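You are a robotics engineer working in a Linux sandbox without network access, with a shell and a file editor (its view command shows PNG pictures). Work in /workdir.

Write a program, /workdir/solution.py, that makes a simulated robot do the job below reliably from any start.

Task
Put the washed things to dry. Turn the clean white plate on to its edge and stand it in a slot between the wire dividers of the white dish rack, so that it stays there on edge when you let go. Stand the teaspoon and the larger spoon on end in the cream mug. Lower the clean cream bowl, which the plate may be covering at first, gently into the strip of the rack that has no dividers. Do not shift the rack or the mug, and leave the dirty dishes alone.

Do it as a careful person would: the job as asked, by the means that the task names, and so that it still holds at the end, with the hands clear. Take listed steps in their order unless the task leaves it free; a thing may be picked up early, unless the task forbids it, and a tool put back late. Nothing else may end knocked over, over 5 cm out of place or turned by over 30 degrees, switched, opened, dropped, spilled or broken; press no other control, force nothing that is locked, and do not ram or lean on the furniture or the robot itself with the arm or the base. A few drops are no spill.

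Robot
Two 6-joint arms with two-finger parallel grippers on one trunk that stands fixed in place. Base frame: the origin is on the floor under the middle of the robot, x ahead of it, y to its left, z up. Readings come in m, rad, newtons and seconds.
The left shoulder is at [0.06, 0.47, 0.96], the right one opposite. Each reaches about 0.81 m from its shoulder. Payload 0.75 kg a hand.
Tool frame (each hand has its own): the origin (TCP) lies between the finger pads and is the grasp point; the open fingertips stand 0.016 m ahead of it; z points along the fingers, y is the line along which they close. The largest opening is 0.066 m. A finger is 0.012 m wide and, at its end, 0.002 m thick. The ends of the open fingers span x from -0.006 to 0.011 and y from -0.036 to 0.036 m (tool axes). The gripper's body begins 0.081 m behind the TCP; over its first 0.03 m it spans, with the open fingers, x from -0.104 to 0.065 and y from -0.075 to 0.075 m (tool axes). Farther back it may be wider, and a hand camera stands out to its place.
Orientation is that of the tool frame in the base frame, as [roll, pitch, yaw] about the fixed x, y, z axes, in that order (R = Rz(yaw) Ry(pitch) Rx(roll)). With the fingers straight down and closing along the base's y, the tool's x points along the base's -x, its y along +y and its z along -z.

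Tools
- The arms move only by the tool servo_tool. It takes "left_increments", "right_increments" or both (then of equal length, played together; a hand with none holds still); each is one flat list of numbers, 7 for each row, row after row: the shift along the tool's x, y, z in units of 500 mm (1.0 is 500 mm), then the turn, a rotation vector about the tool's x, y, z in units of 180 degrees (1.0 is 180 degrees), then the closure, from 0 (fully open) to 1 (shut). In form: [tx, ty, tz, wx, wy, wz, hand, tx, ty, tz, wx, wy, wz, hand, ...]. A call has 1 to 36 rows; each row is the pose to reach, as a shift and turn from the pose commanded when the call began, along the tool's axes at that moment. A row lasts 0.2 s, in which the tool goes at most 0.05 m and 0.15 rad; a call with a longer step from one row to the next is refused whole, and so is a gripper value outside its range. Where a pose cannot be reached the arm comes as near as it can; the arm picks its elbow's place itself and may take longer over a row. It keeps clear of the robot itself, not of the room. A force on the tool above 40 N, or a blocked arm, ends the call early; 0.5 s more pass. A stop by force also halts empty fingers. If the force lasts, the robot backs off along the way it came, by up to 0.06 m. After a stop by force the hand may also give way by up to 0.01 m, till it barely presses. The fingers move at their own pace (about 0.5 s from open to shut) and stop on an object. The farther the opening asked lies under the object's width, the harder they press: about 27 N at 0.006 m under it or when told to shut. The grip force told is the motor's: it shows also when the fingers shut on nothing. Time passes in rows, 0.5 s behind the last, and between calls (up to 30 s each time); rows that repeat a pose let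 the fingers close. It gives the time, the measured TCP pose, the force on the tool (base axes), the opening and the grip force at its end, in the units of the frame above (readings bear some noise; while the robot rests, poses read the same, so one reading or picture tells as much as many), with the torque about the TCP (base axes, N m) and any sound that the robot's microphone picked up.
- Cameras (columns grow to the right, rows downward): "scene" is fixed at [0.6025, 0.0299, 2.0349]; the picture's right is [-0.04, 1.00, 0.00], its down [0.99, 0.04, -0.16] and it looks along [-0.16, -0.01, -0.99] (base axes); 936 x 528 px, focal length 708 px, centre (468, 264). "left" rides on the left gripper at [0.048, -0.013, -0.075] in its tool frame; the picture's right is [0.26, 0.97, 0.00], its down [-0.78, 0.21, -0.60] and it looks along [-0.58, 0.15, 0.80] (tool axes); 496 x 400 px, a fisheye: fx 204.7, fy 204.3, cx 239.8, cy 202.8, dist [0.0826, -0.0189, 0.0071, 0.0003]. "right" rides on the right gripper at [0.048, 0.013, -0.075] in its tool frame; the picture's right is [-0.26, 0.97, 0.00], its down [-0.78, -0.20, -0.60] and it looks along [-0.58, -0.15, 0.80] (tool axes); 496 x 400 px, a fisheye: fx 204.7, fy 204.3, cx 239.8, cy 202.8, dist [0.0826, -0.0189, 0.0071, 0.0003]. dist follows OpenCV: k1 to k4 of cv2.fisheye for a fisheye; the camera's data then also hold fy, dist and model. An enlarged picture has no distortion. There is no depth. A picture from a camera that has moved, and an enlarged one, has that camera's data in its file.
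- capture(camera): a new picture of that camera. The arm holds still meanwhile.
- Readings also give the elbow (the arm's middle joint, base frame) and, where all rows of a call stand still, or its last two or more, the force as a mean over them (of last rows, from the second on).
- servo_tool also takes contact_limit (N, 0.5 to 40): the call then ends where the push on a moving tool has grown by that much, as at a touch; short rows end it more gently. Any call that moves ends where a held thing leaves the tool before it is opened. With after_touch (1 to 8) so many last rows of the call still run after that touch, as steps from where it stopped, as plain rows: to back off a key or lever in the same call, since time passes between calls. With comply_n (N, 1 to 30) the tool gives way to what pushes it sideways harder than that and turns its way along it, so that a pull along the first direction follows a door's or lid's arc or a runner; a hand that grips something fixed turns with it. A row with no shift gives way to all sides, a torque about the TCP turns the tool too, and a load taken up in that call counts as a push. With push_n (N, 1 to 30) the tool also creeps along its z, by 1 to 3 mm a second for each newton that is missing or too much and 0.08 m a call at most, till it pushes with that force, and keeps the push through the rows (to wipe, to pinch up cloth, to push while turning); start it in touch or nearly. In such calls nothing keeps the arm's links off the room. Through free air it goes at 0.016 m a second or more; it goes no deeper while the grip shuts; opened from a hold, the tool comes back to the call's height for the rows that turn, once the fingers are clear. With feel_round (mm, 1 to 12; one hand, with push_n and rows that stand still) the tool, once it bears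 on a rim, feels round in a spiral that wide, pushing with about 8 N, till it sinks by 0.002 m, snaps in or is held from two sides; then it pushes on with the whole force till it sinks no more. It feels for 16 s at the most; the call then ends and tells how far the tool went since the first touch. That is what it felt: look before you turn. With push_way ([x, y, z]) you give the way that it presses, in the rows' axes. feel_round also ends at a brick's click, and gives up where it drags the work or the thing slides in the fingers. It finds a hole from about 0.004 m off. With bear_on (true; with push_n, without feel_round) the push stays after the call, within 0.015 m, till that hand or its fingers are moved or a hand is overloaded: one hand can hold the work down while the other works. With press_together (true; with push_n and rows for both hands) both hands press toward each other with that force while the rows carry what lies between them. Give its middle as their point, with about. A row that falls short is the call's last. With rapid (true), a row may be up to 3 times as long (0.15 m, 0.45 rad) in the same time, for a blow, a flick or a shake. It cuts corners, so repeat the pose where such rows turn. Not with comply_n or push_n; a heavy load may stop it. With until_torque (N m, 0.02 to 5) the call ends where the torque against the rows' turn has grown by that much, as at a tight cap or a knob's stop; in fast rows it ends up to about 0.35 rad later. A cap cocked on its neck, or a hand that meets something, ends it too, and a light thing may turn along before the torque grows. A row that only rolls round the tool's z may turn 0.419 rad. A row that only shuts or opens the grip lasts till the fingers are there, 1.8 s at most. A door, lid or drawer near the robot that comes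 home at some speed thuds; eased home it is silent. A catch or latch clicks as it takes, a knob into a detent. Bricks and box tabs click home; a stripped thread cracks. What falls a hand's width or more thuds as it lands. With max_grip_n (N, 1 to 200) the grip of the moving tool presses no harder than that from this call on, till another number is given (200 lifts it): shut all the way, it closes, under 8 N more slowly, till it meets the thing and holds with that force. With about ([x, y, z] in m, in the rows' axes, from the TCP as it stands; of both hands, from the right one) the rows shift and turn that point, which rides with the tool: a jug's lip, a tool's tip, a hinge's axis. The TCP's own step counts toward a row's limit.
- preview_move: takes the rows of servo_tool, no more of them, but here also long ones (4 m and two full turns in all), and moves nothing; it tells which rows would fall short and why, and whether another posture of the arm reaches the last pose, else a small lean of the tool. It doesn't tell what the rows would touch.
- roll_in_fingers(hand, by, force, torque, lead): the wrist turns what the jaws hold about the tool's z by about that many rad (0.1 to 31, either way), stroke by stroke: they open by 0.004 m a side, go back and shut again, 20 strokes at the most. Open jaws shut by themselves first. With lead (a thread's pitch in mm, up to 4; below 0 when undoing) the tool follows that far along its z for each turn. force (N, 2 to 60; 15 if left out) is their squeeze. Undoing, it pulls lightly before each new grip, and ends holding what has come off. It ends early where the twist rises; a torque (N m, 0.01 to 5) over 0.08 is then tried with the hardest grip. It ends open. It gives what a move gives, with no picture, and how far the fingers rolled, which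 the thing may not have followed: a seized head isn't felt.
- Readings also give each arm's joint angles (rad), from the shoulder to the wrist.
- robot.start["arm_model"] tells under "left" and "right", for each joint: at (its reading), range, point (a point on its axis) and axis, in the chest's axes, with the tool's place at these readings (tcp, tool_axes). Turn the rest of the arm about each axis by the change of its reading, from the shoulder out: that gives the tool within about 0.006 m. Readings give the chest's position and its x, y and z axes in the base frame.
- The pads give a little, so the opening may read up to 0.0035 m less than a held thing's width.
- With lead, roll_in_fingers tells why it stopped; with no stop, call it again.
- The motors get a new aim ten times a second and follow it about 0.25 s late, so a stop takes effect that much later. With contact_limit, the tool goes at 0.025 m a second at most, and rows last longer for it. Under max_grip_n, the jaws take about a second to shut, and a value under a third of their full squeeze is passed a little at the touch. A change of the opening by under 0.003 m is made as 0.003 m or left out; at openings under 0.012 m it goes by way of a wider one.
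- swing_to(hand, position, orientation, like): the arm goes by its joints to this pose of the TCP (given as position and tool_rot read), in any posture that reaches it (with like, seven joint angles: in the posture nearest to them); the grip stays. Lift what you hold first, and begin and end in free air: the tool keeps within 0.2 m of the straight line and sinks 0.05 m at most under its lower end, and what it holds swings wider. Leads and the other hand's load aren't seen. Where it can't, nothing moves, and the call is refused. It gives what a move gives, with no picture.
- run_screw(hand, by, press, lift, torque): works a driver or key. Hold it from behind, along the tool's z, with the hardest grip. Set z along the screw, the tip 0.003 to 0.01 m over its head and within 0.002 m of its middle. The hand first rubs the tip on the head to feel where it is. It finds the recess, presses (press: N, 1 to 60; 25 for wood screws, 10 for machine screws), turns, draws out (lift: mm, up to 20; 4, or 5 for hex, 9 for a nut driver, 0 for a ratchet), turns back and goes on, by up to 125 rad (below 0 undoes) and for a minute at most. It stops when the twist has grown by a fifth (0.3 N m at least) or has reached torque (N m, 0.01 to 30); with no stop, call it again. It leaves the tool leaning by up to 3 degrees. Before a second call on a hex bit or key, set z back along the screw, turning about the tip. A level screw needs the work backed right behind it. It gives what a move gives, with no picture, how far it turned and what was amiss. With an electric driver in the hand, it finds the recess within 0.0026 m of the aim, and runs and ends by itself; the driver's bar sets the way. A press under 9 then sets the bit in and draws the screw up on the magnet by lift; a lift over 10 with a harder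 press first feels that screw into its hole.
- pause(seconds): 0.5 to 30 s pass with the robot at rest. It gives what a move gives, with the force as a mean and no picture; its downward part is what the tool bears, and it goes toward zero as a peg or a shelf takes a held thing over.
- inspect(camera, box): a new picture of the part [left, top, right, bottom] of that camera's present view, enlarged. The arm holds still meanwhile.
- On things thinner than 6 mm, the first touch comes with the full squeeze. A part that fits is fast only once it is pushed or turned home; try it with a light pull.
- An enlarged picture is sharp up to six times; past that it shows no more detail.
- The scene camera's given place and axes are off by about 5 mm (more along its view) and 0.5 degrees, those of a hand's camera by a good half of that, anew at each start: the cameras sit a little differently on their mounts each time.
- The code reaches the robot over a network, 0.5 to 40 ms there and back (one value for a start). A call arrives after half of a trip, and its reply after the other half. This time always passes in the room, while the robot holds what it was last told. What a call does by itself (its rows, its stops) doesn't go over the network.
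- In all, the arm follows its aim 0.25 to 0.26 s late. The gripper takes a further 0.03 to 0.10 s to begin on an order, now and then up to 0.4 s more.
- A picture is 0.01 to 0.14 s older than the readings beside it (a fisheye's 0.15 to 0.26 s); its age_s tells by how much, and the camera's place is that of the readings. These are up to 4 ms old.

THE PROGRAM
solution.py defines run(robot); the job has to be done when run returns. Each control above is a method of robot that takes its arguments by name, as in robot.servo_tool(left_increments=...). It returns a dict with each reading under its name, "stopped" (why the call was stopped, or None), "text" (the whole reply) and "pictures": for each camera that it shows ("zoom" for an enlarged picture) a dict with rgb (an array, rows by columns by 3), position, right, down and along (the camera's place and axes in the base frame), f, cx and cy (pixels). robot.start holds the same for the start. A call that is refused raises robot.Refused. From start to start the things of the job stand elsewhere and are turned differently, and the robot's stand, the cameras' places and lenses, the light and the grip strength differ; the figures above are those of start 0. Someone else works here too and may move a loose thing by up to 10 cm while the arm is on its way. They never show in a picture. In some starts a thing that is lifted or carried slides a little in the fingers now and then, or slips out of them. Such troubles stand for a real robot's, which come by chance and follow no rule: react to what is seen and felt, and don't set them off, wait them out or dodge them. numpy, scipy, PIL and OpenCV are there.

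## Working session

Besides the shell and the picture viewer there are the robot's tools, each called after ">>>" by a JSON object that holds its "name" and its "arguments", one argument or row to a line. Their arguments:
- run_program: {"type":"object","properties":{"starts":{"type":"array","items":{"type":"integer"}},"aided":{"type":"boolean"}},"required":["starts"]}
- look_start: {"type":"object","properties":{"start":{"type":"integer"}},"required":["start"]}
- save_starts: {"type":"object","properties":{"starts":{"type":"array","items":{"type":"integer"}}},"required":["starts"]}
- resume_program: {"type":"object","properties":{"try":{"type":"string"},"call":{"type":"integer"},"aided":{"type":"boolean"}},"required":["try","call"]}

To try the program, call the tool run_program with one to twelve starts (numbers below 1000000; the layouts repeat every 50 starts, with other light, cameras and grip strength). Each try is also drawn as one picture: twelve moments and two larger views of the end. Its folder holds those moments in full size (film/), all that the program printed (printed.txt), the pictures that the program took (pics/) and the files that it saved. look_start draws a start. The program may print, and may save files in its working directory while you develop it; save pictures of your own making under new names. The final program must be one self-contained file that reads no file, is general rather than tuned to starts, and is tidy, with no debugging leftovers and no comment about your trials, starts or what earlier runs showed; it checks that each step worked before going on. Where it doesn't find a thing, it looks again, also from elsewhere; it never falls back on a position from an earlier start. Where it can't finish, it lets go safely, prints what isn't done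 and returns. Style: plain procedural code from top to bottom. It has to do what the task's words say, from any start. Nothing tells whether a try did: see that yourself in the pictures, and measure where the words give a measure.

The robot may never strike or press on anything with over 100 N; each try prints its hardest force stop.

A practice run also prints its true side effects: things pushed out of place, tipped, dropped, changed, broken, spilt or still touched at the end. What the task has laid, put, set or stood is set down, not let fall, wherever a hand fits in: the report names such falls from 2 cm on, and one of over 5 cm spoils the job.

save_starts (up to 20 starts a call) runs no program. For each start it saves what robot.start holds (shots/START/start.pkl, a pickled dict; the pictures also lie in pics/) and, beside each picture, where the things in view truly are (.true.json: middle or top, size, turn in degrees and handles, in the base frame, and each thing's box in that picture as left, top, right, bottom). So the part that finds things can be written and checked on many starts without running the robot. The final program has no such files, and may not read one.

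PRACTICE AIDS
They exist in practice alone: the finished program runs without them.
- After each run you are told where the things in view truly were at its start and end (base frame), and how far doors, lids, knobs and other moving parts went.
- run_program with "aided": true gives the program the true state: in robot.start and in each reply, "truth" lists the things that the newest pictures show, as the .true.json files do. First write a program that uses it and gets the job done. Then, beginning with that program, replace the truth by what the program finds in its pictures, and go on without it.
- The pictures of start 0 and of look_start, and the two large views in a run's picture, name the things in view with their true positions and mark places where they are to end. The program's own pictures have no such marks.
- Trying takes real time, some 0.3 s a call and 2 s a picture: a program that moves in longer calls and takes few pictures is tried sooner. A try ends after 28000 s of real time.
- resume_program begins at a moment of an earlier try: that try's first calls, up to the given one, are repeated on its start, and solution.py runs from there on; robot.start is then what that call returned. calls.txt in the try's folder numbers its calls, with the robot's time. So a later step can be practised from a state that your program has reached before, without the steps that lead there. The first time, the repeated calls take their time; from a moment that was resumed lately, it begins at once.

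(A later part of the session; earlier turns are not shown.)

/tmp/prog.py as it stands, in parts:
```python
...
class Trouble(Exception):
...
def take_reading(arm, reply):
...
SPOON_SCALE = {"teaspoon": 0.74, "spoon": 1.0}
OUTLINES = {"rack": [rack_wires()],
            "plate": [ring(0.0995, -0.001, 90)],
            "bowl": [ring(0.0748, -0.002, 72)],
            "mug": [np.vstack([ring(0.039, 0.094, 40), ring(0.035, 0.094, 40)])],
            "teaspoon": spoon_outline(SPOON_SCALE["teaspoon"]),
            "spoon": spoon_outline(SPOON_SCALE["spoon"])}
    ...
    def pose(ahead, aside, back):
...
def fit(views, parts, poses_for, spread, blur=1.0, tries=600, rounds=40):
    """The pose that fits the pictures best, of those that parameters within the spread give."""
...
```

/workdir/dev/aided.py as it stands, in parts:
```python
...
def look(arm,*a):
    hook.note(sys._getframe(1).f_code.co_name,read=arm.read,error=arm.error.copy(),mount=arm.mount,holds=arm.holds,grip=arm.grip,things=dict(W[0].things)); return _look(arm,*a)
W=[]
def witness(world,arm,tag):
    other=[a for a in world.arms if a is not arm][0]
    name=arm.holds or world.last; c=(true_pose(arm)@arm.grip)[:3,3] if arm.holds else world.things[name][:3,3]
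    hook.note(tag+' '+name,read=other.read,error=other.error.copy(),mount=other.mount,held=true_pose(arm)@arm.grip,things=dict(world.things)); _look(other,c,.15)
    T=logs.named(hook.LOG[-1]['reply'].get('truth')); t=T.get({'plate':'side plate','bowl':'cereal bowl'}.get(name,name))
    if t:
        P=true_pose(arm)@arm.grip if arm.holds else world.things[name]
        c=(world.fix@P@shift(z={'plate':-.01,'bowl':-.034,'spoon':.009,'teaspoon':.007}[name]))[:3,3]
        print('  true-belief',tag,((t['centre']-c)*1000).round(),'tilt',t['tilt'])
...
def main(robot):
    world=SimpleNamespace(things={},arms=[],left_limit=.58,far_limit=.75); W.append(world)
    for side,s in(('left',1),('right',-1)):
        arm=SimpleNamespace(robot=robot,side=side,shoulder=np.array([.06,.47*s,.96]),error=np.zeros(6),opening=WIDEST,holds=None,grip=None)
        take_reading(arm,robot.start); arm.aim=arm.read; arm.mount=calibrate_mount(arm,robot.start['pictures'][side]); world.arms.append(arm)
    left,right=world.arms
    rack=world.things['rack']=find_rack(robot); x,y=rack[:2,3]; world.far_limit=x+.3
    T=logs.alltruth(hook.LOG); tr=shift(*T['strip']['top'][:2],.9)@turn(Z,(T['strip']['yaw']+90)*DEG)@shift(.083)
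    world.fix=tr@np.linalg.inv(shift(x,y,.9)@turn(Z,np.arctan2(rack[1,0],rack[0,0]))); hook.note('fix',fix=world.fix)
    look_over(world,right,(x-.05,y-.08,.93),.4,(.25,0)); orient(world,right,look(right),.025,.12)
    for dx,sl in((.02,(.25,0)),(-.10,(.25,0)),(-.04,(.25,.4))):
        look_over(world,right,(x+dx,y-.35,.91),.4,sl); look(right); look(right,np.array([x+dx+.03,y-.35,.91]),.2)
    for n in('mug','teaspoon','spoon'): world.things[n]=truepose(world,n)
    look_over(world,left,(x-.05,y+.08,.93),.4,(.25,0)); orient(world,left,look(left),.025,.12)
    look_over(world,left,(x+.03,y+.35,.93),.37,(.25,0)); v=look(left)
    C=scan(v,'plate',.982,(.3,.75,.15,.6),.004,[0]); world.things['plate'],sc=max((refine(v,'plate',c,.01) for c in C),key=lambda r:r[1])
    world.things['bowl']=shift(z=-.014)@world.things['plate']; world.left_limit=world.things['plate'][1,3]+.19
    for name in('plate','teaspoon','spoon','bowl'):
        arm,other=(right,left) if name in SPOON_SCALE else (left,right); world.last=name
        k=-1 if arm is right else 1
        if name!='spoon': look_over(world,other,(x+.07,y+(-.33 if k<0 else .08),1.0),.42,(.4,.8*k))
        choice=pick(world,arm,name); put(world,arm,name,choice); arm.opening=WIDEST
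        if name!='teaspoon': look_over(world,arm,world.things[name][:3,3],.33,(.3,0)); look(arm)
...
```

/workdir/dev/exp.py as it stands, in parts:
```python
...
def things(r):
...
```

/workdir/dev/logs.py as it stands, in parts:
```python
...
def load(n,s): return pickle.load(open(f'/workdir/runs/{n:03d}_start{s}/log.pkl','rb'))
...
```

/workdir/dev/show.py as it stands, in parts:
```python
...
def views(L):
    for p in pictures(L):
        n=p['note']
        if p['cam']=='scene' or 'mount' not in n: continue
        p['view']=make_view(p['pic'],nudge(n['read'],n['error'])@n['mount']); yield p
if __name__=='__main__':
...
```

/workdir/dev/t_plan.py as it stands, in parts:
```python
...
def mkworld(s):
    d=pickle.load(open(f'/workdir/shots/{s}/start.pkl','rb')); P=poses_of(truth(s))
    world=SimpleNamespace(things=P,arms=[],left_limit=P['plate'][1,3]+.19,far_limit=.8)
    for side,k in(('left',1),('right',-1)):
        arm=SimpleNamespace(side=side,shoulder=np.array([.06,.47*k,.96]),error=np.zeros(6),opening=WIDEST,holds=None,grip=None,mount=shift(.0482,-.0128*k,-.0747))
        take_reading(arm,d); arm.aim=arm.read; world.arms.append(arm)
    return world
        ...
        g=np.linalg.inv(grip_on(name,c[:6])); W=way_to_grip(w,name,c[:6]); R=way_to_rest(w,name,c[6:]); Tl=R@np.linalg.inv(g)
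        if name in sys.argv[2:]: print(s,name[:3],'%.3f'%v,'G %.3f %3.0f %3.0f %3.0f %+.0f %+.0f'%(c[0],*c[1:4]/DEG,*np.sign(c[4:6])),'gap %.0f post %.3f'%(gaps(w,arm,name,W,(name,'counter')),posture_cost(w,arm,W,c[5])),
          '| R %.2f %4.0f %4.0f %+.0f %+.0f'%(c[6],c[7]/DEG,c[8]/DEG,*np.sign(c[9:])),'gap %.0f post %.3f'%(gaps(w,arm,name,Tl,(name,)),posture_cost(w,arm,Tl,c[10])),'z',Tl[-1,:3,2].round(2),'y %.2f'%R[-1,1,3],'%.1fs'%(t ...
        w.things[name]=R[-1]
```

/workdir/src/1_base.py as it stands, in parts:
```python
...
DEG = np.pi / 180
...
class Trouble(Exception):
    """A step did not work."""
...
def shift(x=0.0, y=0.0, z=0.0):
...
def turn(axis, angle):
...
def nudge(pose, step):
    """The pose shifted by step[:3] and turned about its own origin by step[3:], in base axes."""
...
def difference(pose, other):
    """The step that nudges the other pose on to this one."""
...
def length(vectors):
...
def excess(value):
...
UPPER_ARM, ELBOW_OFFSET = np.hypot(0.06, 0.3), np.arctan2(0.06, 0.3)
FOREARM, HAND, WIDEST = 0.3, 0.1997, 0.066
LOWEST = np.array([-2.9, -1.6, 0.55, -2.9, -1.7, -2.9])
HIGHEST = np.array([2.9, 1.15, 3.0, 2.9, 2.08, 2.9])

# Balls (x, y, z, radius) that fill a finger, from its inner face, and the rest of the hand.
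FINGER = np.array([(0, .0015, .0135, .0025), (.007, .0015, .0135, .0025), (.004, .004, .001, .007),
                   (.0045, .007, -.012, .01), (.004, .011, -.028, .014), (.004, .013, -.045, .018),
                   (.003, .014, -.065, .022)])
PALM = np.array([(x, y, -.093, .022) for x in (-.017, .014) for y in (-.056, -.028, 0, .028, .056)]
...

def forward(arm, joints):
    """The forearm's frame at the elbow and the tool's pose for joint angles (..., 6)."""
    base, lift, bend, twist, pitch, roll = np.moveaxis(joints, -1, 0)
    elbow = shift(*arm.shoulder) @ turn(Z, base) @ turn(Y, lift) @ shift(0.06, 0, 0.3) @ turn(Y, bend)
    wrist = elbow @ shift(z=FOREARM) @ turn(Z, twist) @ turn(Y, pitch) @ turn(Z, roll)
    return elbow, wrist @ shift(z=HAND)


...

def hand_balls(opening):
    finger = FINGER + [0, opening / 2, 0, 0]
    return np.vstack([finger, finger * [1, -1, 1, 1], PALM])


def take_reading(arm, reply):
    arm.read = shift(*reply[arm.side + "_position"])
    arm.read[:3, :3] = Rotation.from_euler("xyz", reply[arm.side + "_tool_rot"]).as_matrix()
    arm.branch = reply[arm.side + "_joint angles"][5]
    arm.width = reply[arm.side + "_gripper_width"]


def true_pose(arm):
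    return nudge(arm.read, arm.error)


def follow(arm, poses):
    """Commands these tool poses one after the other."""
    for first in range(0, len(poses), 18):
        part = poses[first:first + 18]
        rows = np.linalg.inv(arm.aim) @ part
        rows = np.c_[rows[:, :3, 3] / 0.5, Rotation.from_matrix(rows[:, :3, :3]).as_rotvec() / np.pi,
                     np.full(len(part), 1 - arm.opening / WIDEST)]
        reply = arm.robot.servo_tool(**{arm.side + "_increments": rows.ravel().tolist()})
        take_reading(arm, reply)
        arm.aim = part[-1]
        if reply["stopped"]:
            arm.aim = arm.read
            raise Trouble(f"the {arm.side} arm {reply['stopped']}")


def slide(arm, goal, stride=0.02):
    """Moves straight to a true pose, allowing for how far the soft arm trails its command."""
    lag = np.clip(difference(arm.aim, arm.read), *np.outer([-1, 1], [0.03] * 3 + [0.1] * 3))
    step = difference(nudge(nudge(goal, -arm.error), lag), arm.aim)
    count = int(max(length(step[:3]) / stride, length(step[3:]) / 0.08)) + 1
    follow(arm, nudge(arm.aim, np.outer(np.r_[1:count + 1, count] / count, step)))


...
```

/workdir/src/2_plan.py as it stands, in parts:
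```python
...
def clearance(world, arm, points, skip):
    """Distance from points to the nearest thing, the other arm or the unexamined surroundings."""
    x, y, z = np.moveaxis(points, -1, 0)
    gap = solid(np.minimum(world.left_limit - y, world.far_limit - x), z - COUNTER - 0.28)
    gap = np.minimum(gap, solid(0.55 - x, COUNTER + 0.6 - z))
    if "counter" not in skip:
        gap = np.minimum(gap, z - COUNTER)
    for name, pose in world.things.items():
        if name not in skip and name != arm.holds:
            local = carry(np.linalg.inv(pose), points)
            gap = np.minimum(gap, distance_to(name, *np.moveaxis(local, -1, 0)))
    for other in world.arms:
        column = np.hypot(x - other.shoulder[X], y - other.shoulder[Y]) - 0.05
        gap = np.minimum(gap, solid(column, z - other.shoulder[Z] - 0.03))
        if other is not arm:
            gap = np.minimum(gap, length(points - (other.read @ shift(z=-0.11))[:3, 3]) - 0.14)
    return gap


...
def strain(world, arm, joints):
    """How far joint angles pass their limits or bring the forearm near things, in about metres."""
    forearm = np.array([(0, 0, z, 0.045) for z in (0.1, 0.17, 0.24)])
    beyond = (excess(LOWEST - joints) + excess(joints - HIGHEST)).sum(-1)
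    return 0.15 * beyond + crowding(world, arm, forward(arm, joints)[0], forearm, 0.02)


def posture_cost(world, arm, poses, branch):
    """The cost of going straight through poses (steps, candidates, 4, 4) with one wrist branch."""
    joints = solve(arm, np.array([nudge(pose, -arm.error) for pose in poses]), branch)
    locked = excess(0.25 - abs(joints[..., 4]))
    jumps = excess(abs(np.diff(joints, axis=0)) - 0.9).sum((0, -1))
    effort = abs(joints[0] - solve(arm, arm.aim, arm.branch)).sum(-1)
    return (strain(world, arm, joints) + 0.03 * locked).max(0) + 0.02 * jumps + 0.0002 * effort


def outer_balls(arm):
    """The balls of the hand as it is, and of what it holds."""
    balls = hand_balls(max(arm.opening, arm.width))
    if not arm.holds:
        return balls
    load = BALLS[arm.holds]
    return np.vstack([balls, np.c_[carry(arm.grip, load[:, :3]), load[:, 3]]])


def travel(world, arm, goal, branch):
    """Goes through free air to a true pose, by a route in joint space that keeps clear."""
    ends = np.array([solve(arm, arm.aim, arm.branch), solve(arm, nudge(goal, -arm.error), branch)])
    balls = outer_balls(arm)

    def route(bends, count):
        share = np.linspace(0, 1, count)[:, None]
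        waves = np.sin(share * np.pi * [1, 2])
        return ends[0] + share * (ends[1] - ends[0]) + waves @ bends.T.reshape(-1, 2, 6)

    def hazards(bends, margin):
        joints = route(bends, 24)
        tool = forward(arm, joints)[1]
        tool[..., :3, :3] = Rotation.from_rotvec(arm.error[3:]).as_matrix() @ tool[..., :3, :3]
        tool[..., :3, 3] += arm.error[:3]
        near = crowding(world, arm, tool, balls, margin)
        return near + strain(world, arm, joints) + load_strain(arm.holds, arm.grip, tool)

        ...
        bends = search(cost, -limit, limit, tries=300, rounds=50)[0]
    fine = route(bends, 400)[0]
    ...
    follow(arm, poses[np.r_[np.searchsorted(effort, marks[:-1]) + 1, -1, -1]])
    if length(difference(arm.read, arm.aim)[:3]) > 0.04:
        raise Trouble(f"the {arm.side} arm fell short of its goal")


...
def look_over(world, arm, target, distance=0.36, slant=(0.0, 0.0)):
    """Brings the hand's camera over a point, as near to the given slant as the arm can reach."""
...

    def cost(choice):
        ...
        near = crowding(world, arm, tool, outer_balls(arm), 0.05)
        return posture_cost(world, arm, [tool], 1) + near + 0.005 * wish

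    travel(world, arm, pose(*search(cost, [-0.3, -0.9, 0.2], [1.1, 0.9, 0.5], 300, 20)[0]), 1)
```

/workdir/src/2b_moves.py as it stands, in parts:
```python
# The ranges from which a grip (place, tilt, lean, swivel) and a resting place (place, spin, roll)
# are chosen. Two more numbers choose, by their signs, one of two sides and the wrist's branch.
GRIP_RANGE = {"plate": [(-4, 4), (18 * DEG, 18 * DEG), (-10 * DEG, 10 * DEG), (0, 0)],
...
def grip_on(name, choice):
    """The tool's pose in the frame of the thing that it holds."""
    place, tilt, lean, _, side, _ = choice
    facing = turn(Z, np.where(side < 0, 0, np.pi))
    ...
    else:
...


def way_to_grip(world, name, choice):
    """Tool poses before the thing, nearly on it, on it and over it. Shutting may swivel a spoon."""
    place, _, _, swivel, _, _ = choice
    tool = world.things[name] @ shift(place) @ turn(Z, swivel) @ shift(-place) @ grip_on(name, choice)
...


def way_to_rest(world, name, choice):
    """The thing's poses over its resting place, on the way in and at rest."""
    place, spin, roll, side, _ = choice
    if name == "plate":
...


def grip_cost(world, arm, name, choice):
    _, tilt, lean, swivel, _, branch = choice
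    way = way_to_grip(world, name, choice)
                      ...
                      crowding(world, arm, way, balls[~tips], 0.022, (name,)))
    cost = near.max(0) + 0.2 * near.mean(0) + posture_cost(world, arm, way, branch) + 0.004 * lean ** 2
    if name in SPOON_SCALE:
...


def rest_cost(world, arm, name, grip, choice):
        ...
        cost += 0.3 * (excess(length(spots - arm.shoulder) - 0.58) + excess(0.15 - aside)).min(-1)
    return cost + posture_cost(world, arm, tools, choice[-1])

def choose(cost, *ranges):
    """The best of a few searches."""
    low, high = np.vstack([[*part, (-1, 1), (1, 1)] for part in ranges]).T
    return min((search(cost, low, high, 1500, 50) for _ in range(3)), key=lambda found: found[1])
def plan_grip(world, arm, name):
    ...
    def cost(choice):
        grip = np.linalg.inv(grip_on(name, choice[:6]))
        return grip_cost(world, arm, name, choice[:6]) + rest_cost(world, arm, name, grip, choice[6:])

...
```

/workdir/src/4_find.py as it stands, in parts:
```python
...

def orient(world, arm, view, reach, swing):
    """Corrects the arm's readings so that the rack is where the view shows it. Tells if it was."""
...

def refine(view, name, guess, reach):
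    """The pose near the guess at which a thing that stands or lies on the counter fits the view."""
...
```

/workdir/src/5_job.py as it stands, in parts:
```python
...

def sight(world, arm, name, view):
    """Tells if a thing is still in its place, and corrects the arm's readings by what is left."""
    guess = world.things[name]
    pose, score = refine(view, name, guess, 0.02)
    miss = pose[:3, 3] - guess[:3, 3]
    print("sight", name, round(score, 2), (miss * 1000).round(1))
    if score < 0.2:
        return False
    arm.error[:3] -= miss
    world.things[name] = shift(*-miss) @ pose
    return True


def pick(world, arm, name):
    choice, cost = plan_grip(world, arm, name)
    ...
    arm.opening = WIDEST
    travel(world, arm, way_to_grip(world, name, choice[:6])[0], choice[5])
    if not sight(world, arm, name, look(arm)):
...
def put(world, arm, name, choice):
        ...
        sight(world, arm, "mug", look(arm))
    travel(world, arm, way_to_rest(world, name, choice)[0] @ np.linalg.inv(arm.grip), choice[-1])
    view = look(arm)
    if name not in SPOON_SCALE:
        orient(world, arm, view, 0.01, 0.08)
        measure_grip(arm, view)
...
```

```bash
cd /workdir; python3 - <<'E'
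s=open('src/1_base.py').read()
a=s.index('def forward(arm'); b=s.index('def hand_balls')
s=s[:a]+'''def forward(arm, joints, error=NO_ERROR):
    """The forearm's frame at the elbow and the tool's pose for joint readings (..., 6)."""
    base, lift, bend, twist, pitch, roll = np.moveaxis(joints + error[:6], -1, 0)
    upper_arm = shift(*arm.shoulder + error[6:]) @ turn(Z, base) @ turn(Y, lift)
    elbow = upper_arm @ shift(0.06, 0, 0.3) @ turn(Y, bend)
    wrist = elbow @ shift(z=FOREARM) @ turn(Z, twist) @ turn(Y, pitch) @ turn(Z, roll)
    return elbow, wrist @ shift(z=HAND)


def solve(arm, tool, error=NO_ERROR):
    """The joint readings for a tool pose. Out of reach, the elbow overshoots its limit."""
    wrist = tool[..., :3, 3] - HAND * tool[..., :3, 2]
    x, y, z = np.moveaxis(wrist - arm.shoulder - error[6:], -1, 0)
    span = (x * x + y * y + z * z - UPPER_ARM ** 2 - FOREARM ** 2) / (2 * UPPER_ARM * FOREARM)
    fold = np.arccos(np.clip(span, -1, 1))
    base, bend = np.arctan2(y, x), fold + ELBOW_OFFSET
    lift = np.arctan2(np.hypot(x, y), z) - ELBOW_OFFSET
    lift = lift - np.arctan2(FOREARM * np.sin(fold), UPPER_ARM + FOREARM * np.cos(fold))
    rest = turn(Y, -lift - bend) @ turn(Z, -base) @ tool
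    twist = np.arctan2(rest[..., 1, 2], rest[..., 0, 2])
    pitch = np.arccos(np.clip(rest[..., 2, 2], -1, 1))
    roll = np.arctan2(rest[..., 2, 1], -rest[..., 2, 0])
    return np.stack([base, lift, bend - excess(span - 1), twist, pitch, roll], -1) - error[:6]


'''+s[b:]
s=s.replace('LOWEST = np.array([-2.9, -1.6, 0.55, -2.9, -1.7, -2.9])','LOWEST = np.array([-2.9, -1.6, 0.55, -2.9, 0.3, -2.9])')
s=s.replace('''HIGHEST = np.array([2.9, 1.15, 3.0, 2.9, 2.08, 2.9])
''','''HIGHEST = np.array([2.9, 1.15, 3.0, 2.9, 2.08, 2.9])
# An arm's error is an offset for each joint and a shift of the shoulder.
NO_ERROR = np.zeros(9)
LIKELY_ERROR = np.r_[[0.5 * DEG] * 3, [2.2 * DEG] * 3, 0.01, 0.01, 0.004]
SIGHTING_NOISE = np.r_[[0.0025] * 3, [0.4 * DEG] * 3]
''')
s=s.replace('''    arm.branch = reply[arm.side + "_joint angles"][5]
''','')
s=s.replace('''    return nudge(arm.read, arm.error)
''','''    return forward(arm, solve(arm, arm.read), arm.error)[1]


def learn_error(arm, hand):
    """Updates the arm's error, as a Kalman filter does, from a sighting of the hand's true pose."""
    joints, believed = solve(arm, arm.read), true_pose(arm)
    slope = np.array([difference(forward(arm, joints, arm.error + probe)[1], believed) / 1e-4
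                      for probe in 1e-4 * np.eye(9)]).T
    gain = arm.doubt @ slope.T @ np.linalg.inv(slope @ arm.doubt @ slope.T + np.diag(SIGHTING_NOISE ** 2))
    arm.error = arm.error + gain @ difference(hand, believed)
    arm.doubt = arm.doubt - gain @ slope @ arm.doubt
''')
s=s.replace('''        if reply["stopped"]:
            arm.aim = arm.read
            raise Trouble(f"the {arm.side} arm {reply['stopped']}")''','''        miss = difference(arm.aim, arm.read)
        if reply["stopped"] or length(miss[:3]) > 0.06 or length(miss[3:]) > 0.25:
            arm.aim = arm.read
            raise Trouble(f"the {arm.side} arm {reply['stopped'] or 'fell short'}")''')
s=s.replace("difference(nudge(nudge(goal, -arm.error), lag), arm.aim)","difference(nudge(forward(arm, solve(arm, goal, arm.error))[1], lag), arm.aim)")
open('src/1_base.py','w').write(s)
E
cat > /tmp/v.py <<'E'
import sys; sys.path.insert(0,'/workdir/dev')
from show import *
rng=np.random.default_rng(1)
for nv in(1,2,3,5):
  R=[]
  for s in(4,14,22):
    for side,k in(('left',1),('right',-1)):
      D=[d for d in pickle.load(open(f'/workdir/dev/err{s}.pkl','rb')) if d['side']==side and d['score']>.5 and d['joints'][5]>0]
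      for rep in range(20):
        arm=SimpleNamespace(shoulder=np.array([.06,.47*k,.96]),error=NO_ERROR,doubt=np.diag(LIKELY_ERROR**2)); I=rng.permutation(len(D))
        for i in I[:nv]: arm.read=D[i]['read']; learn_error(arm,nudge(arm.read,D[i]['e']))
        for i in I[nv:]: arm.read=D[i]['read']; R.append(difference(true_pose(arm),nudge(arm.read,D[i]['e'])))
  R=np.array(R); print(nv,(R[:,:3].std(0)*1000).round(1),(R[:,3:].std(0)/DEG).round(2),abs(R[:,:3]).max(0)*1000,(abs(R[:,3:]).max(0)/DEG).round(1))
E
python3 /tmp/v.py
```

```text
1 [3.5 4.3 4.4] [0.65 0.62 0.55] [10.1658 11.3394 15.4204] [1.8 2.  1.7]
2 [2.6 3.5 3.9] [0.56 0.54 0.37] [ 8.7727 10.0421 14.8858] [1.6 1.7 1.4]
3 [2.4 3.2 3.6] [0.52 0.55 0.31] [ 8.7968  8.8816 12.7695] [1.4 1.8 1.2]
5 [2.3 3.  3.5] [0.5  0.49 0.29] [ 7.2336  9.3334 11.9143] [1.4 1.5 0.9]
```

```bash
cd /workdir; cat > /tmp/v.py <<'E'
import sys; sys.path.insert(0,'/workdir/dev')
from show import *
from scipy.optimize import least_squares
for s in(4,14,22):
  for side,k in(('left',1),('right',-1)):
    D=[d for d in pickle.load(open(f'/workdir/dev/err{s}.pkl','rb')) if d['side']==side and d['score']>.5]
    arm=SimpleNamespace(shoulder=np.array([.06,.47*k,.96])); Rd=np.array([d['read'] for d in D]); J=np.array([d['joints'][[0,1,3,4,5,6]] for d in D]); E=np.array([d['e'] for d in D])
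    def pot(J):
        el,t=forward(arm,J); return (t@shift(z=-.12))[:,2,3]*1.0+(el@shift(z=.15))[:,2,3]*1.0+el[:,2,3]*.7
    G=np.stack([-(pot(J+1e-4*u)-pot(J))/1e-4 for u in np.eye(6)],-1); F=forward(arm,J)[1]
    def res(x,m):
        c=np.r_[0,x[12],x[13],x[14],x[14],0]*m
        P=forward(arm,J+G*c,x[:9])[1]@shift(*x[9:12])
        r=np.array([difference(p,q) for p,q in zip(P,F)])-E
        return r*np.r_[[1000]*3,[5/DEG]*3]
    for m in(0,1):
        o=least_squares(lambda x:np.r_[res(x,m).ravel(),2*x[:9]/LIKELY_ERROR,x[9:12]*1000,x[12:]*10],np.zeros(15),loss='soft_l1',f_scale=3); r=res(o.x,m); x=o.x
        print(s,side[0],(x[:6]/DEG).round(1),(x[6:12]*1000).round(),(x[12:]*m/DEG).round(1),'rms',(r[:,:3].std(0)).round(1),(r[:,3:].std(0)/5).round(1))
E
python3 /tmp/v.py
```

```text
4 l [-0.8 -0.3 -0.8 -0.1 -1.6  1.9] [ 1.  5. -4. -2. -1.  1.] [0. 0. 0.] rms [8.2 3.5 6.8] [0.8 2.6 0.7]
4 l [-0.7 -0.5 -0.2 -0.4 -1.6  1.8] [-0.  4. -5. -2. -1.  1.] [ 0.5 -1.4 -9.3] rms [8.4 3.3 7.1] [0.7 2.6 0.7]
4 r [-0.2  0.   0.2  0.9 -0.7  0.7] [ 1.  1.  0.  0.  0. -2.] [0. 0. 0.] rms [1.1 1.2 2.6] [0.3 0.2 0.2]
4 r [-0.2 -0.1  0.1  0.9 -0.6  0.7] [ 1.  1.  1.  0.  0. -2.] [0.1 0.3 1.4] rms [1.1 1.2 2.6] [0.3 0.2 0.2]
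14 l [-0.   0.3 -0.2  0.7 -0.6  0.4] [ 2.  2. -0.  1. -2. -1.] [0. 0. 0.] rms [4.5 4.2 4.8] [1.7 1.1 0.6]
14 l [ 0.3 -0.6  0.  -0.1 -0.3  0.5] [ 4.  4.  3.  1. -2.  2.] [ 1.1 -1.4 41.1] rms [4.5 2.9 6.6] [0.8 0.7 0.5]
14 r [-0.3  0.3  0.8  1.1 -0.9  2.6] [ 1.  3.  0.  0. -0. -5.] [0. 0. 0.] rms [1.1 1.3 1.9] [0.4 0.5 0.3]
14 r [-0.3 -0.1 -0.1  1.1 -0.9  2.6] [ 1.  3.  0.  0. -0. -5.] [ 0.5  2.1 -3.8] rms [1.4 1.1 1.9] [0.3 0.4 0.3]
22 l [ 0.  -0.7  0.8 -0.  -1.9 -0. ] [11.  6. -5. -1. -3. -5.] [0. 0. 0.] rms [9.9 4.  4.6] [0.7 2.4 0.5]
22 l [ 0.  -0.6  0.3 -0.  -1.8 -0. ] [11.  6. -3. -1. -3. -3.] [-0.1  0.5 12.6] rms [9.8 3.8 4.4] [0.8 2.4 0.5]
22 r [-0.2  0.4  0.1  0.   0.6 -1. ] [ 2.  4.  0.  0. -1. -3.] [0. 0. 0.] rms [1.5 1.5 1.4] [0.3 0.3 0.2]
22 r [-0.2  0.2 -0.1  0.   0.6 -1. ] [ 3.  4.  0.  0. -1. -4.] [ 0.3  0.9 -2.4] rms [1.6 1.4 1.5] [0.3 0.3 0.2]
```

```bash
cd /workdir; python3 - <<'E'
s=open('src/2_plan.py').read()
s=s.replace('''            gap = np.minimum(gap, length(points - (other.read @ shift(z=-0.11))[:3, 3]) - 0.14)
''','''            elbow = forward(other, solve(other, other.read))[0]
            for centre, radius in ((other.read @ shift(z=-0.11), 0.14), (elbow @ shift(z=0.22), 0.1),
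                                   (elbow @ shift(z=0.05), 0.1)):
                gap = np.minimum(gap, length(points - centre[:3, 3]) - radius)
''')
a=s.index('def posture_cost'); b=s.index('def outer_balls')
s=s[:a]+'''def posture_cost(world, arm, poses):
    """The cost of going straight through tool poses (steps, candidates, 4, 4)."""
    joints = solve(arm, np.array(poses), arm.error)
    jumps = excess(abs(np.diff(joints, axis=0)) - 0.7).sum((0, -1))
    effort = abs(joints[0] - solve(arm, arm.aim)).sum(-1)
    return strain(world, arm, joints).max(0) + 0.02 * jumps + 0.0002 * effort


'''+s[b:]
s=s.replace('def travel(world, arm, goal, branch):','def travel(world, arm, goal):')
s=s.replace("np.array([solve(arm, arm.aim, arm.branch), solve(arm, nudge(goal, -arm.error), branch)])","np.array([solve(arm, arm.aim), solve(arm, goal, arm.error)])")
s=s.replace('''        tool = forward(arm, joints)[1]
        tool[..., :3, :3] = Rotation.from_rotvec(arm.error[3:]).as_matrix() @ tool[..., :3, :3]
        tool[..., :3, 3] += arm.error[:3]
''','''        tool = forward(arm, joints, arm.error)[1]
''')
s=s.replace('''    if length(difference(arm.read, arm.aim)[:3]) > 0.04:
        raise Trouble(f"the {arm.side} arm fell short of its goal")
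''','')
s=s.replace("posture_cost(world, arm, [tool], 1)","posture_cost(world, arm, [tool])").replace("300, 20)[0]), 1)","300, 20)[0]))")
s=s.replace("forward(arm, joints)[0], forearm","forward(arm, joints, arm.error)[0], forearm")
open('src/2_plan.py','w').write(s)

s=open('src/2b_moves.py').read()
s=s.replace("Two more numbers choose, by their signs, one of two sides and the wrist's branch.","The sign of one more number chooses between two ways round.")
s=s.replace("place, tilt, lean, _, side, _ = choice","place, tilt, lean, _, side = choice").replace("place, _, _, swivel, _, _ = choice","place, _, _, swivel, _ = choice")
s=s.replace("place, spin, roll, side, _ = choice","place, spin, roll, side = choice").replace("_, tilt, lean, swivel, _, branch = choice","_, tilt, lean, swivel, _ = choice")
s=s.replace("way, branch)","way)").replace("tools, choice[-1])","tools)").replace("[*part, (-1, 1), (1, 1)]","[*part, (-1, 1)]").replace("choice[:6]","choice[:5]").replace("choice[6:]","choice[5:]")
open('src/2b_moves.py','w').write(s)

s=open('src/4_find.py').read()
a=s.index('def orient'); b=s.index('def refine')
s=s[:a]+'''def hand_by(arm, view, name, pose, spread):
    """The hand's pose, near the believed one, from which a thing at this pose fits the view."""
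    hand = true_pose(arm)
    seen, score = fit([view], OUTLINES[name], lambda step: hand @ np.linalg.inv(nudge(hand, step.T)) @ pose,
                      spread, 1.5, 12000, 100)
    return pose @ np.linalg.inv(seen) @ hand, score


def orient(world, arm, view, reach, swing):
    """Corrects the arm's readings so that the rack is where the view shows it. Tells if it was."""
    hand, score = hand_by(arm, view, "rack", world.things["rack"], [reach] * 3 + [swing] * 3)
    miss = difference(hand, true_pose(arm))
    print("orient", arm.side, round(score, 2), (miss[:3] * 1000).round(), (miss[3:] / DEG).round(1))
    if score > 0.35:
        learn_error(arm, hand)
        view.pose = true_pose(arm) @ arm.mount
    return score > 0.35


'''+s[b:]
open('src/4_find.py','w').write(s)

s=open('src/5_job.py').read()
a=s.index('def sight'); b=s.index('def pick')
s=s[:a]+'''def sight(world, arm, name, view):
    """Tells if a thing is still in its place, and corrects the arm's readings by what is left."""
    rise = 0.002 if name in SPOON_SCALE else 0.012
    hand, score = hand_by(arm, view, name, world.things[name], [0.018, 0.018, rise, 0.025, 0.025, 0.05])
    believed = true_pose(arm)
    spot = world.things[name] if name == "mug" else believed @ shift(z=0.08)
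    miss = (hand @ np.linalg.inv(believed) @ spot - spot)[:3, 3]
    print("sight", name, round(score, 2), (miss * 1000).round(1), (difference(hand, believed)[3:] / DEG).round(1))
    if score > 0.2:
        arm.error = arm.error + np.r_[np.zeros(6), miss]
    return score > 0.2


'''+s[b:]
s=s.replace("choice[:6])[0], choice[5])","choice[:5])[0])").replace("choice[:6]","choice[:5]").replace("choice[6:]","choice[5:]").replace("np.linalg.inv(arm.grip), choice[-1])","np.linalg.inv(arm.grip))")
s=s.replace("orient(world, arm, view, 0.01, 0.08)","orient(world, arm, view, 0.015, 0.06)")
open('src/5_job.py','w').write(s)

s=open('dev/aided.py').read()
s=s.replace("read=arm.read,error=arm.error.copy(),","read=arm.read,hand=true_pose(arm),error=arm.error.copy(),").replace("read=other.read,error","read=other.read,hand=true_pose(other),error")
s=s.replace("error=np.zeros(6),","error=NO_ERROR,doubt=np.diag(LIKELY_ERROR**2),")
a=s.index("    look_over(world,right,(x-.05"); b=s.index("    look_over(world,left,(x-.05"); c=s.index("    for name in('plate'")
s=s[:a]+s[b:c]+s[a:b]+s[c:]
open('dev/aided.py','w').write(s)
s=open('dev/show.py').read().replace("nudge(n['read'],n['error'])","n['hand']"); open('dev/show.py','w').write(s)
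s=open('dev/t_plan.py').read()
s=s.replace("error=np.zeros(6)","error=NO_ERROR").replace("c[:6]","c[:5]").replace("c[6:])","c[5:])").replace("%+.0f %+.0f'%(c[0],*c[1:4]/DEG,*np.sign(c[4:6]))","%+.0f'%(c[0],*c[1:4]/DEG,np.sign(c[4]))").replace("W,c[5])","W)").replace("%+.0f %+.0f'%(c[6],c[7]/DEG,c[8]/DEG,*np.sign(c[9:]))","%+.0f'%(c[5],c[6]/DEG,c[7]/DEG,np.sign(c[8]))").replace("Tl,c[10])","Tl)")
s=s.replace("take_reading(arm,d);","take_reading(arm,d); arm.read=shift(.3,.47*k,1.16)@turn(Y,np.pi);")
open('dev/t_plan.py','w').write(s)
E
python3 dev/t_plan.py "[4]" plate teaspoon spoon bowl; python3 dev/build.py aided
```

```text
4 pla 0.002 G 0.102  18  -2   0 -1 gap 15 post 0.001 | R 7.88   57    0 -1 gap 48 post 0.000 z [ 0.4  -0.31 -0.86] y 0.22 2.4s
4 tea 0.001 G -0.045   1  -1   0 -1 gap 26 post 0.000 | R 0.32  139   50 +1 gap 20 post 0.001 z [ 0.05  0.98 -0.18] y -0.28 2.4s
4 spo 0.002 G -0.033  -0  -0   0 -1 gap 22 post 0.001 | R 0.25   21  -49 -1 gap 20 post 0.001 z [ 0.32  0.93 -0.16] y -0.28 2.4s
4 bow 0.001 G -0.804  13  -6   0 +1 gap 22 post 0.000 | R -0.04  -70    0 -1 gap 20 post 0.001 z [-0.   -0.25 -0.97] y 0.00 2.5s
```

>>> {"name": "run_program", "arguments": {
  "starts": [4],
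  "aided": true
}}

```text
start 4: the program ran to its end; ended at 250 s after 141 calls; force stops 0; side effects: none; picture: runs/015_start4/film.png
truly, at the start (base frame, m): side plate middle [0.46, 0.43, 0.972], turned -90.0 degrees; dish rack top [0.448, 0.09, 0.924], turned -90.0 degrees; teaspoon middle [0.339, -0.353, 0.907], turned -4.0 degrees; drying mug top [0.509, -0.291, 0.907], turned -175.0 degrees; spoon middle [0.309, -0.295, 0.909], turned -180.0 degrees; cereal bowl middle [0.46, 0.43, 0.934], turned -90.0 degrees; dish rack top [0.317, 0.05, 0.924], turned -90.0 degrees; dish rack middle [0.4, 0.05, 0.963], turned -90.0 degrees; mug middle [0.491, -0.293, 0.947], turned -175.0 degrees; dish cloth middle [0.39, -0.697, 0.904], its own corners [[0.253, -0.58, 0.903], [0.267, -0.831, 0.904], [0.526, -0.817, 0.905], [0.509, -0.561, 0.903]], 100% lying open; front ring knob middle [0.613, -0.309, 0.913], turned to 0.0 degrees (shut 0.0, open 270.0)
truly, at the end (base frame, m): side plate middle [0.407, 0.228, 1.022], turned -1.0 degrees; dish rack top [0.448, 0.09, 0.924], turned -90.0 degrees; teaspoon middle [0.511, -0.271, 0.971], turned -94.0 degrees; drying mug top [0.509, -0.291, 0.907], turned -175.0 degrees; spoon middle [0.536, -0.285, 0.984], turned -151.0 degrees; cereal bowl middle [0.323, -0.055, 0.958], turned -165.0 degrees; dish rack top [0.317, 0.05, 0.924], turned -90.0 degrees; dish rack middle [0.4, 0.05, 0.963], turned -90.0 degrees; mug middle [0.491, -0.293, 0.947], turned -175.0 degrees; back ring knob middle [0.613, -0.189, 0.913], turned to 0.0 degrees (shut 0.0, open 270.0); front ring knob middle [0.613, -0.309, 0.913], turned to 0.0 degrees (shut 0.0, open 270.0)
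truly, parts that move: front ring knob turns from 0 (shut) to 270 (open) degrees: 0 at the start, 0 to 0 on the way, 0 at the end; spray bottle trigger turns from 0 (shut) to 20 (open) degrees: -0 at the start, -0 to -0 on the way, -0 at the end; back ring knob turns from 0 (shut) to 270 (open) degrees: 0 at the start, 0 to 0 on the way, 0 at the end; dishwasher program dial turns from 0 (shut) to 240 (open) degrees: 0 at the start, 0 to 0 on the way, 0 at the end; kitchen scale tare button slides from 0 (shut) to 2 (open) mm: -0 at the start, -0 to -0 on the way, -0 at the end; top drawer slides from 0 (shut) to 475 (open) mm: 0 at the start, 0 to 0 on the way, 0 at the end; kettle switch turns from 0 (shut) to 14 (open) degrees: 0 at the start, 0 to 0 on the way, 0 at the end; second drawer slides from 0 (shut) to 475 (open) mm: 0 at the start, 0 to 0 on the way, 0 at the end
```

```bash
cd /workdir; cat runs/015_start4/out.txt
```

```text
orient left 0.76 [ 7. -0. -2.] [ 3.6  1.9 -2.7]
orient right 0.77 [ 3. -0.  4.] [ 0.2  0.5 -0.3]
grip plate [ 0.11  0.31 -0.04  0.   -0.36  8.42  1.12  0.   -0.59] 0.001
sight plate 0.72 [-5.4  3.1 -3.6] [-0.6  0.6  0.5]
settle 1 [ 0.4 -0.1  0.8] [-0.1 -0.3  0. ]
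at grip [ 0.5  1.5 -0.2]
width 0.0039
width 0.0039
orient left 0.59 [ 4. -1.  2.] [-0.5 -0.9 -0. ]
in hand 0.53 [24. -7. 20.] [ -3. -15.  -3.]
settle 1 [-0.4 -0.4 -0.6] [-0.1 -0.2 -0.1]
  true-belief hover [-29.   6.  -8.] tilt 85
settle 3 [-0.4  0.8 -1.5] [ 0.   0.1 -0.2]
at rest [  3.1  -7.3 -28.4]
  true-belief rest [-36.  14. -10.] tilt 82
  true-belief left [-33.  20.  14.] tilt 83
grip teaspoon [-0.04 -0.02  0.02  0.   -0.61  0.36  1.73  0.54 -0.07] 0.001
sight teaspoon 0.52 [ 1.8 -2.8 -1. ] [ 0.1  1.3 -1.1]
settle 3 [0.3 0.7 0.5] [ 0.2 -0.2  0. ]
at grip [-2.2 -1.8 -4.4]
width 0.0079
width 0.0077
sight mug 0.66 [  2.5  -3.  -11. ] [ 0.3  0.7 -0.8]
settle 0 [ 0.7 -0.4 -0.5] [-0.1 -0.  -0.1]
  true-belief hover [-2. -2.  8.] tilt 73
settle 0 [ 0.6 -0.1 -0.3] [-0.2 -0.  -0. ]
at rest [-1.8  0.2  3.4]
  true-belief rest [-2. -3.  7.] tilt 72
  true-belief left [  1.   6. -10.] tilt 65
grip spoon [-0.03 -0.02 -0.04 -0.   -0.33  0.26  0.14 -0.87  1.  ] 0.002
sight spoon 0.52 [-0.7  2.3  1. ] [ 1.   1.4 -0.5]
settle 1 [ 0.8 -0.5 -0.5] [0.  0.  0.1]
at grip [1.4 0.1 2.5]
width 0.0091
width 0.0092
sight mug 0.44 [-2.9 -2.   4.4] [0.6 0.9 0.5]
settle 0 [-1.   0.7  0.6] [-0.1  0.   0.1]
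  true-belief hover [8. 2. 6.] tilt 87
settle 0 [-1.6  1.  -0.3] [-0.3 -0.3  0.5]
at rest [ 0.6 -0.8  4.7]
  true-belief rest [ 3. -4.  6.] tilt 76
  true-belief left [ 10.   3. -21.] tilt 56
grip bowl [-0.52  0.25 -0.04  0.    0.57 -0.1  -1.14  0.    0.93] 0.001
sight bowl 0.61 [ 4.4 -2.4  3.4] [-0.5 -1.1 -0.5]
settle 1 [0.7 0.4 1.2] [-0.   0.2 -0.1]
at grip [-0.3  1.2 -0.7]
width 0.0106
width 0.0104
orient left 0.45 [ 3.  2. -2.] [0.2 0.6 0. ]
in hand 0.56 [-1. -3. -7.] [ 0. -4.  3.]
settle 3 [-1.7  0.   4.2] [-0.5 -0.2 -0.4]
  true-belief hover [-6.  5.  3.] tilt 4
settle 3 [-1.  -0.3 -3. ] [ 0.6  0.3 -0.3]
at rest [-3.1 -0.8  2.6]
  true-belief rest [-5.  3.  5.] tilt 3
  true-belief left [-1.  5.  0.] tilt 0
cpu 20 calls 177
```

View /workdir/runs/015_start4/film.png

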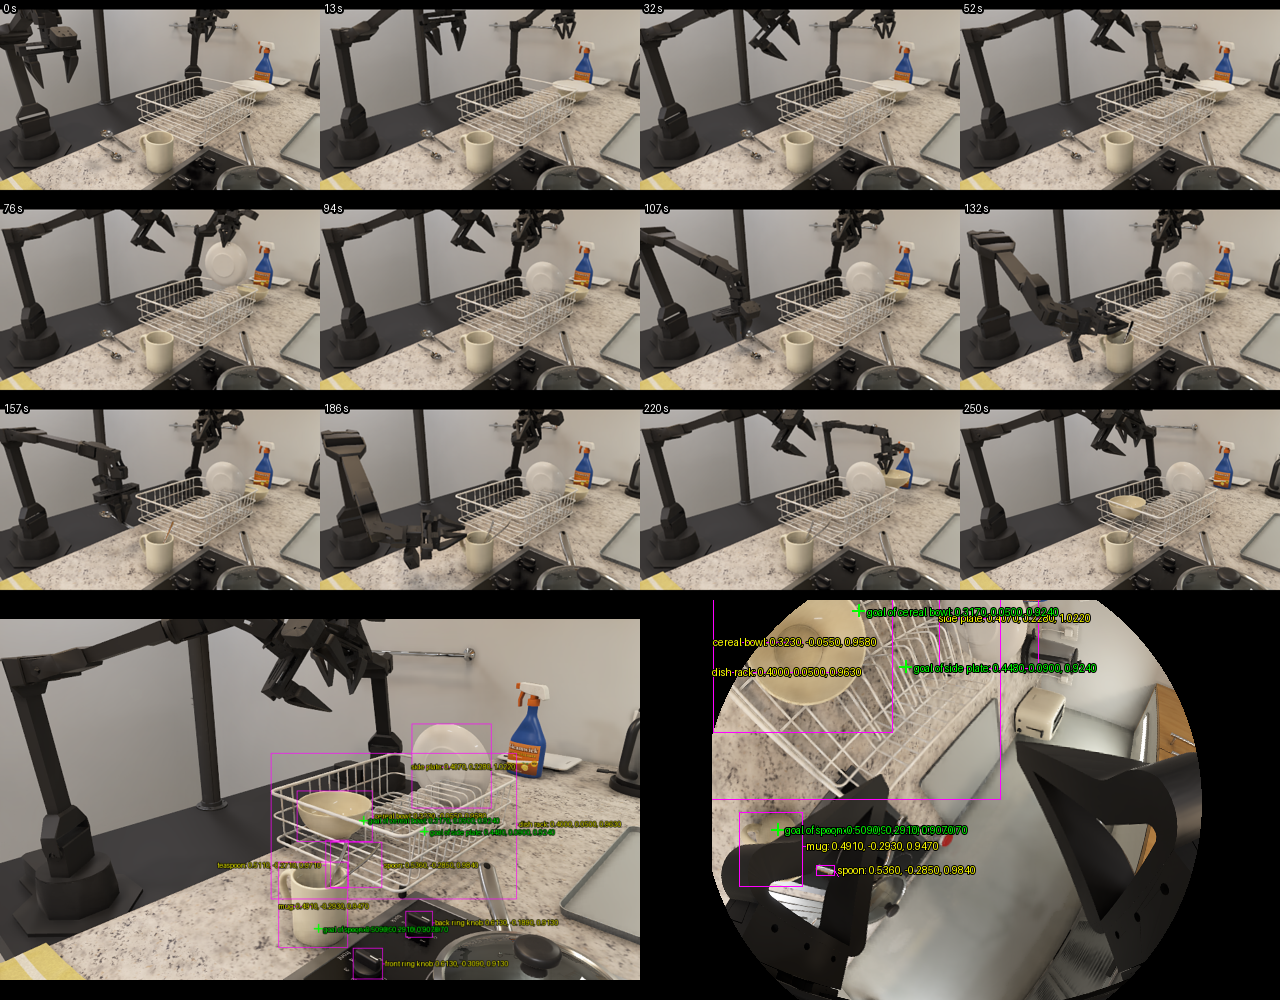

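```bash
cd /workdir; python3 dev/show.py 15 4 put hover rest left
```

```text
(no output)
```

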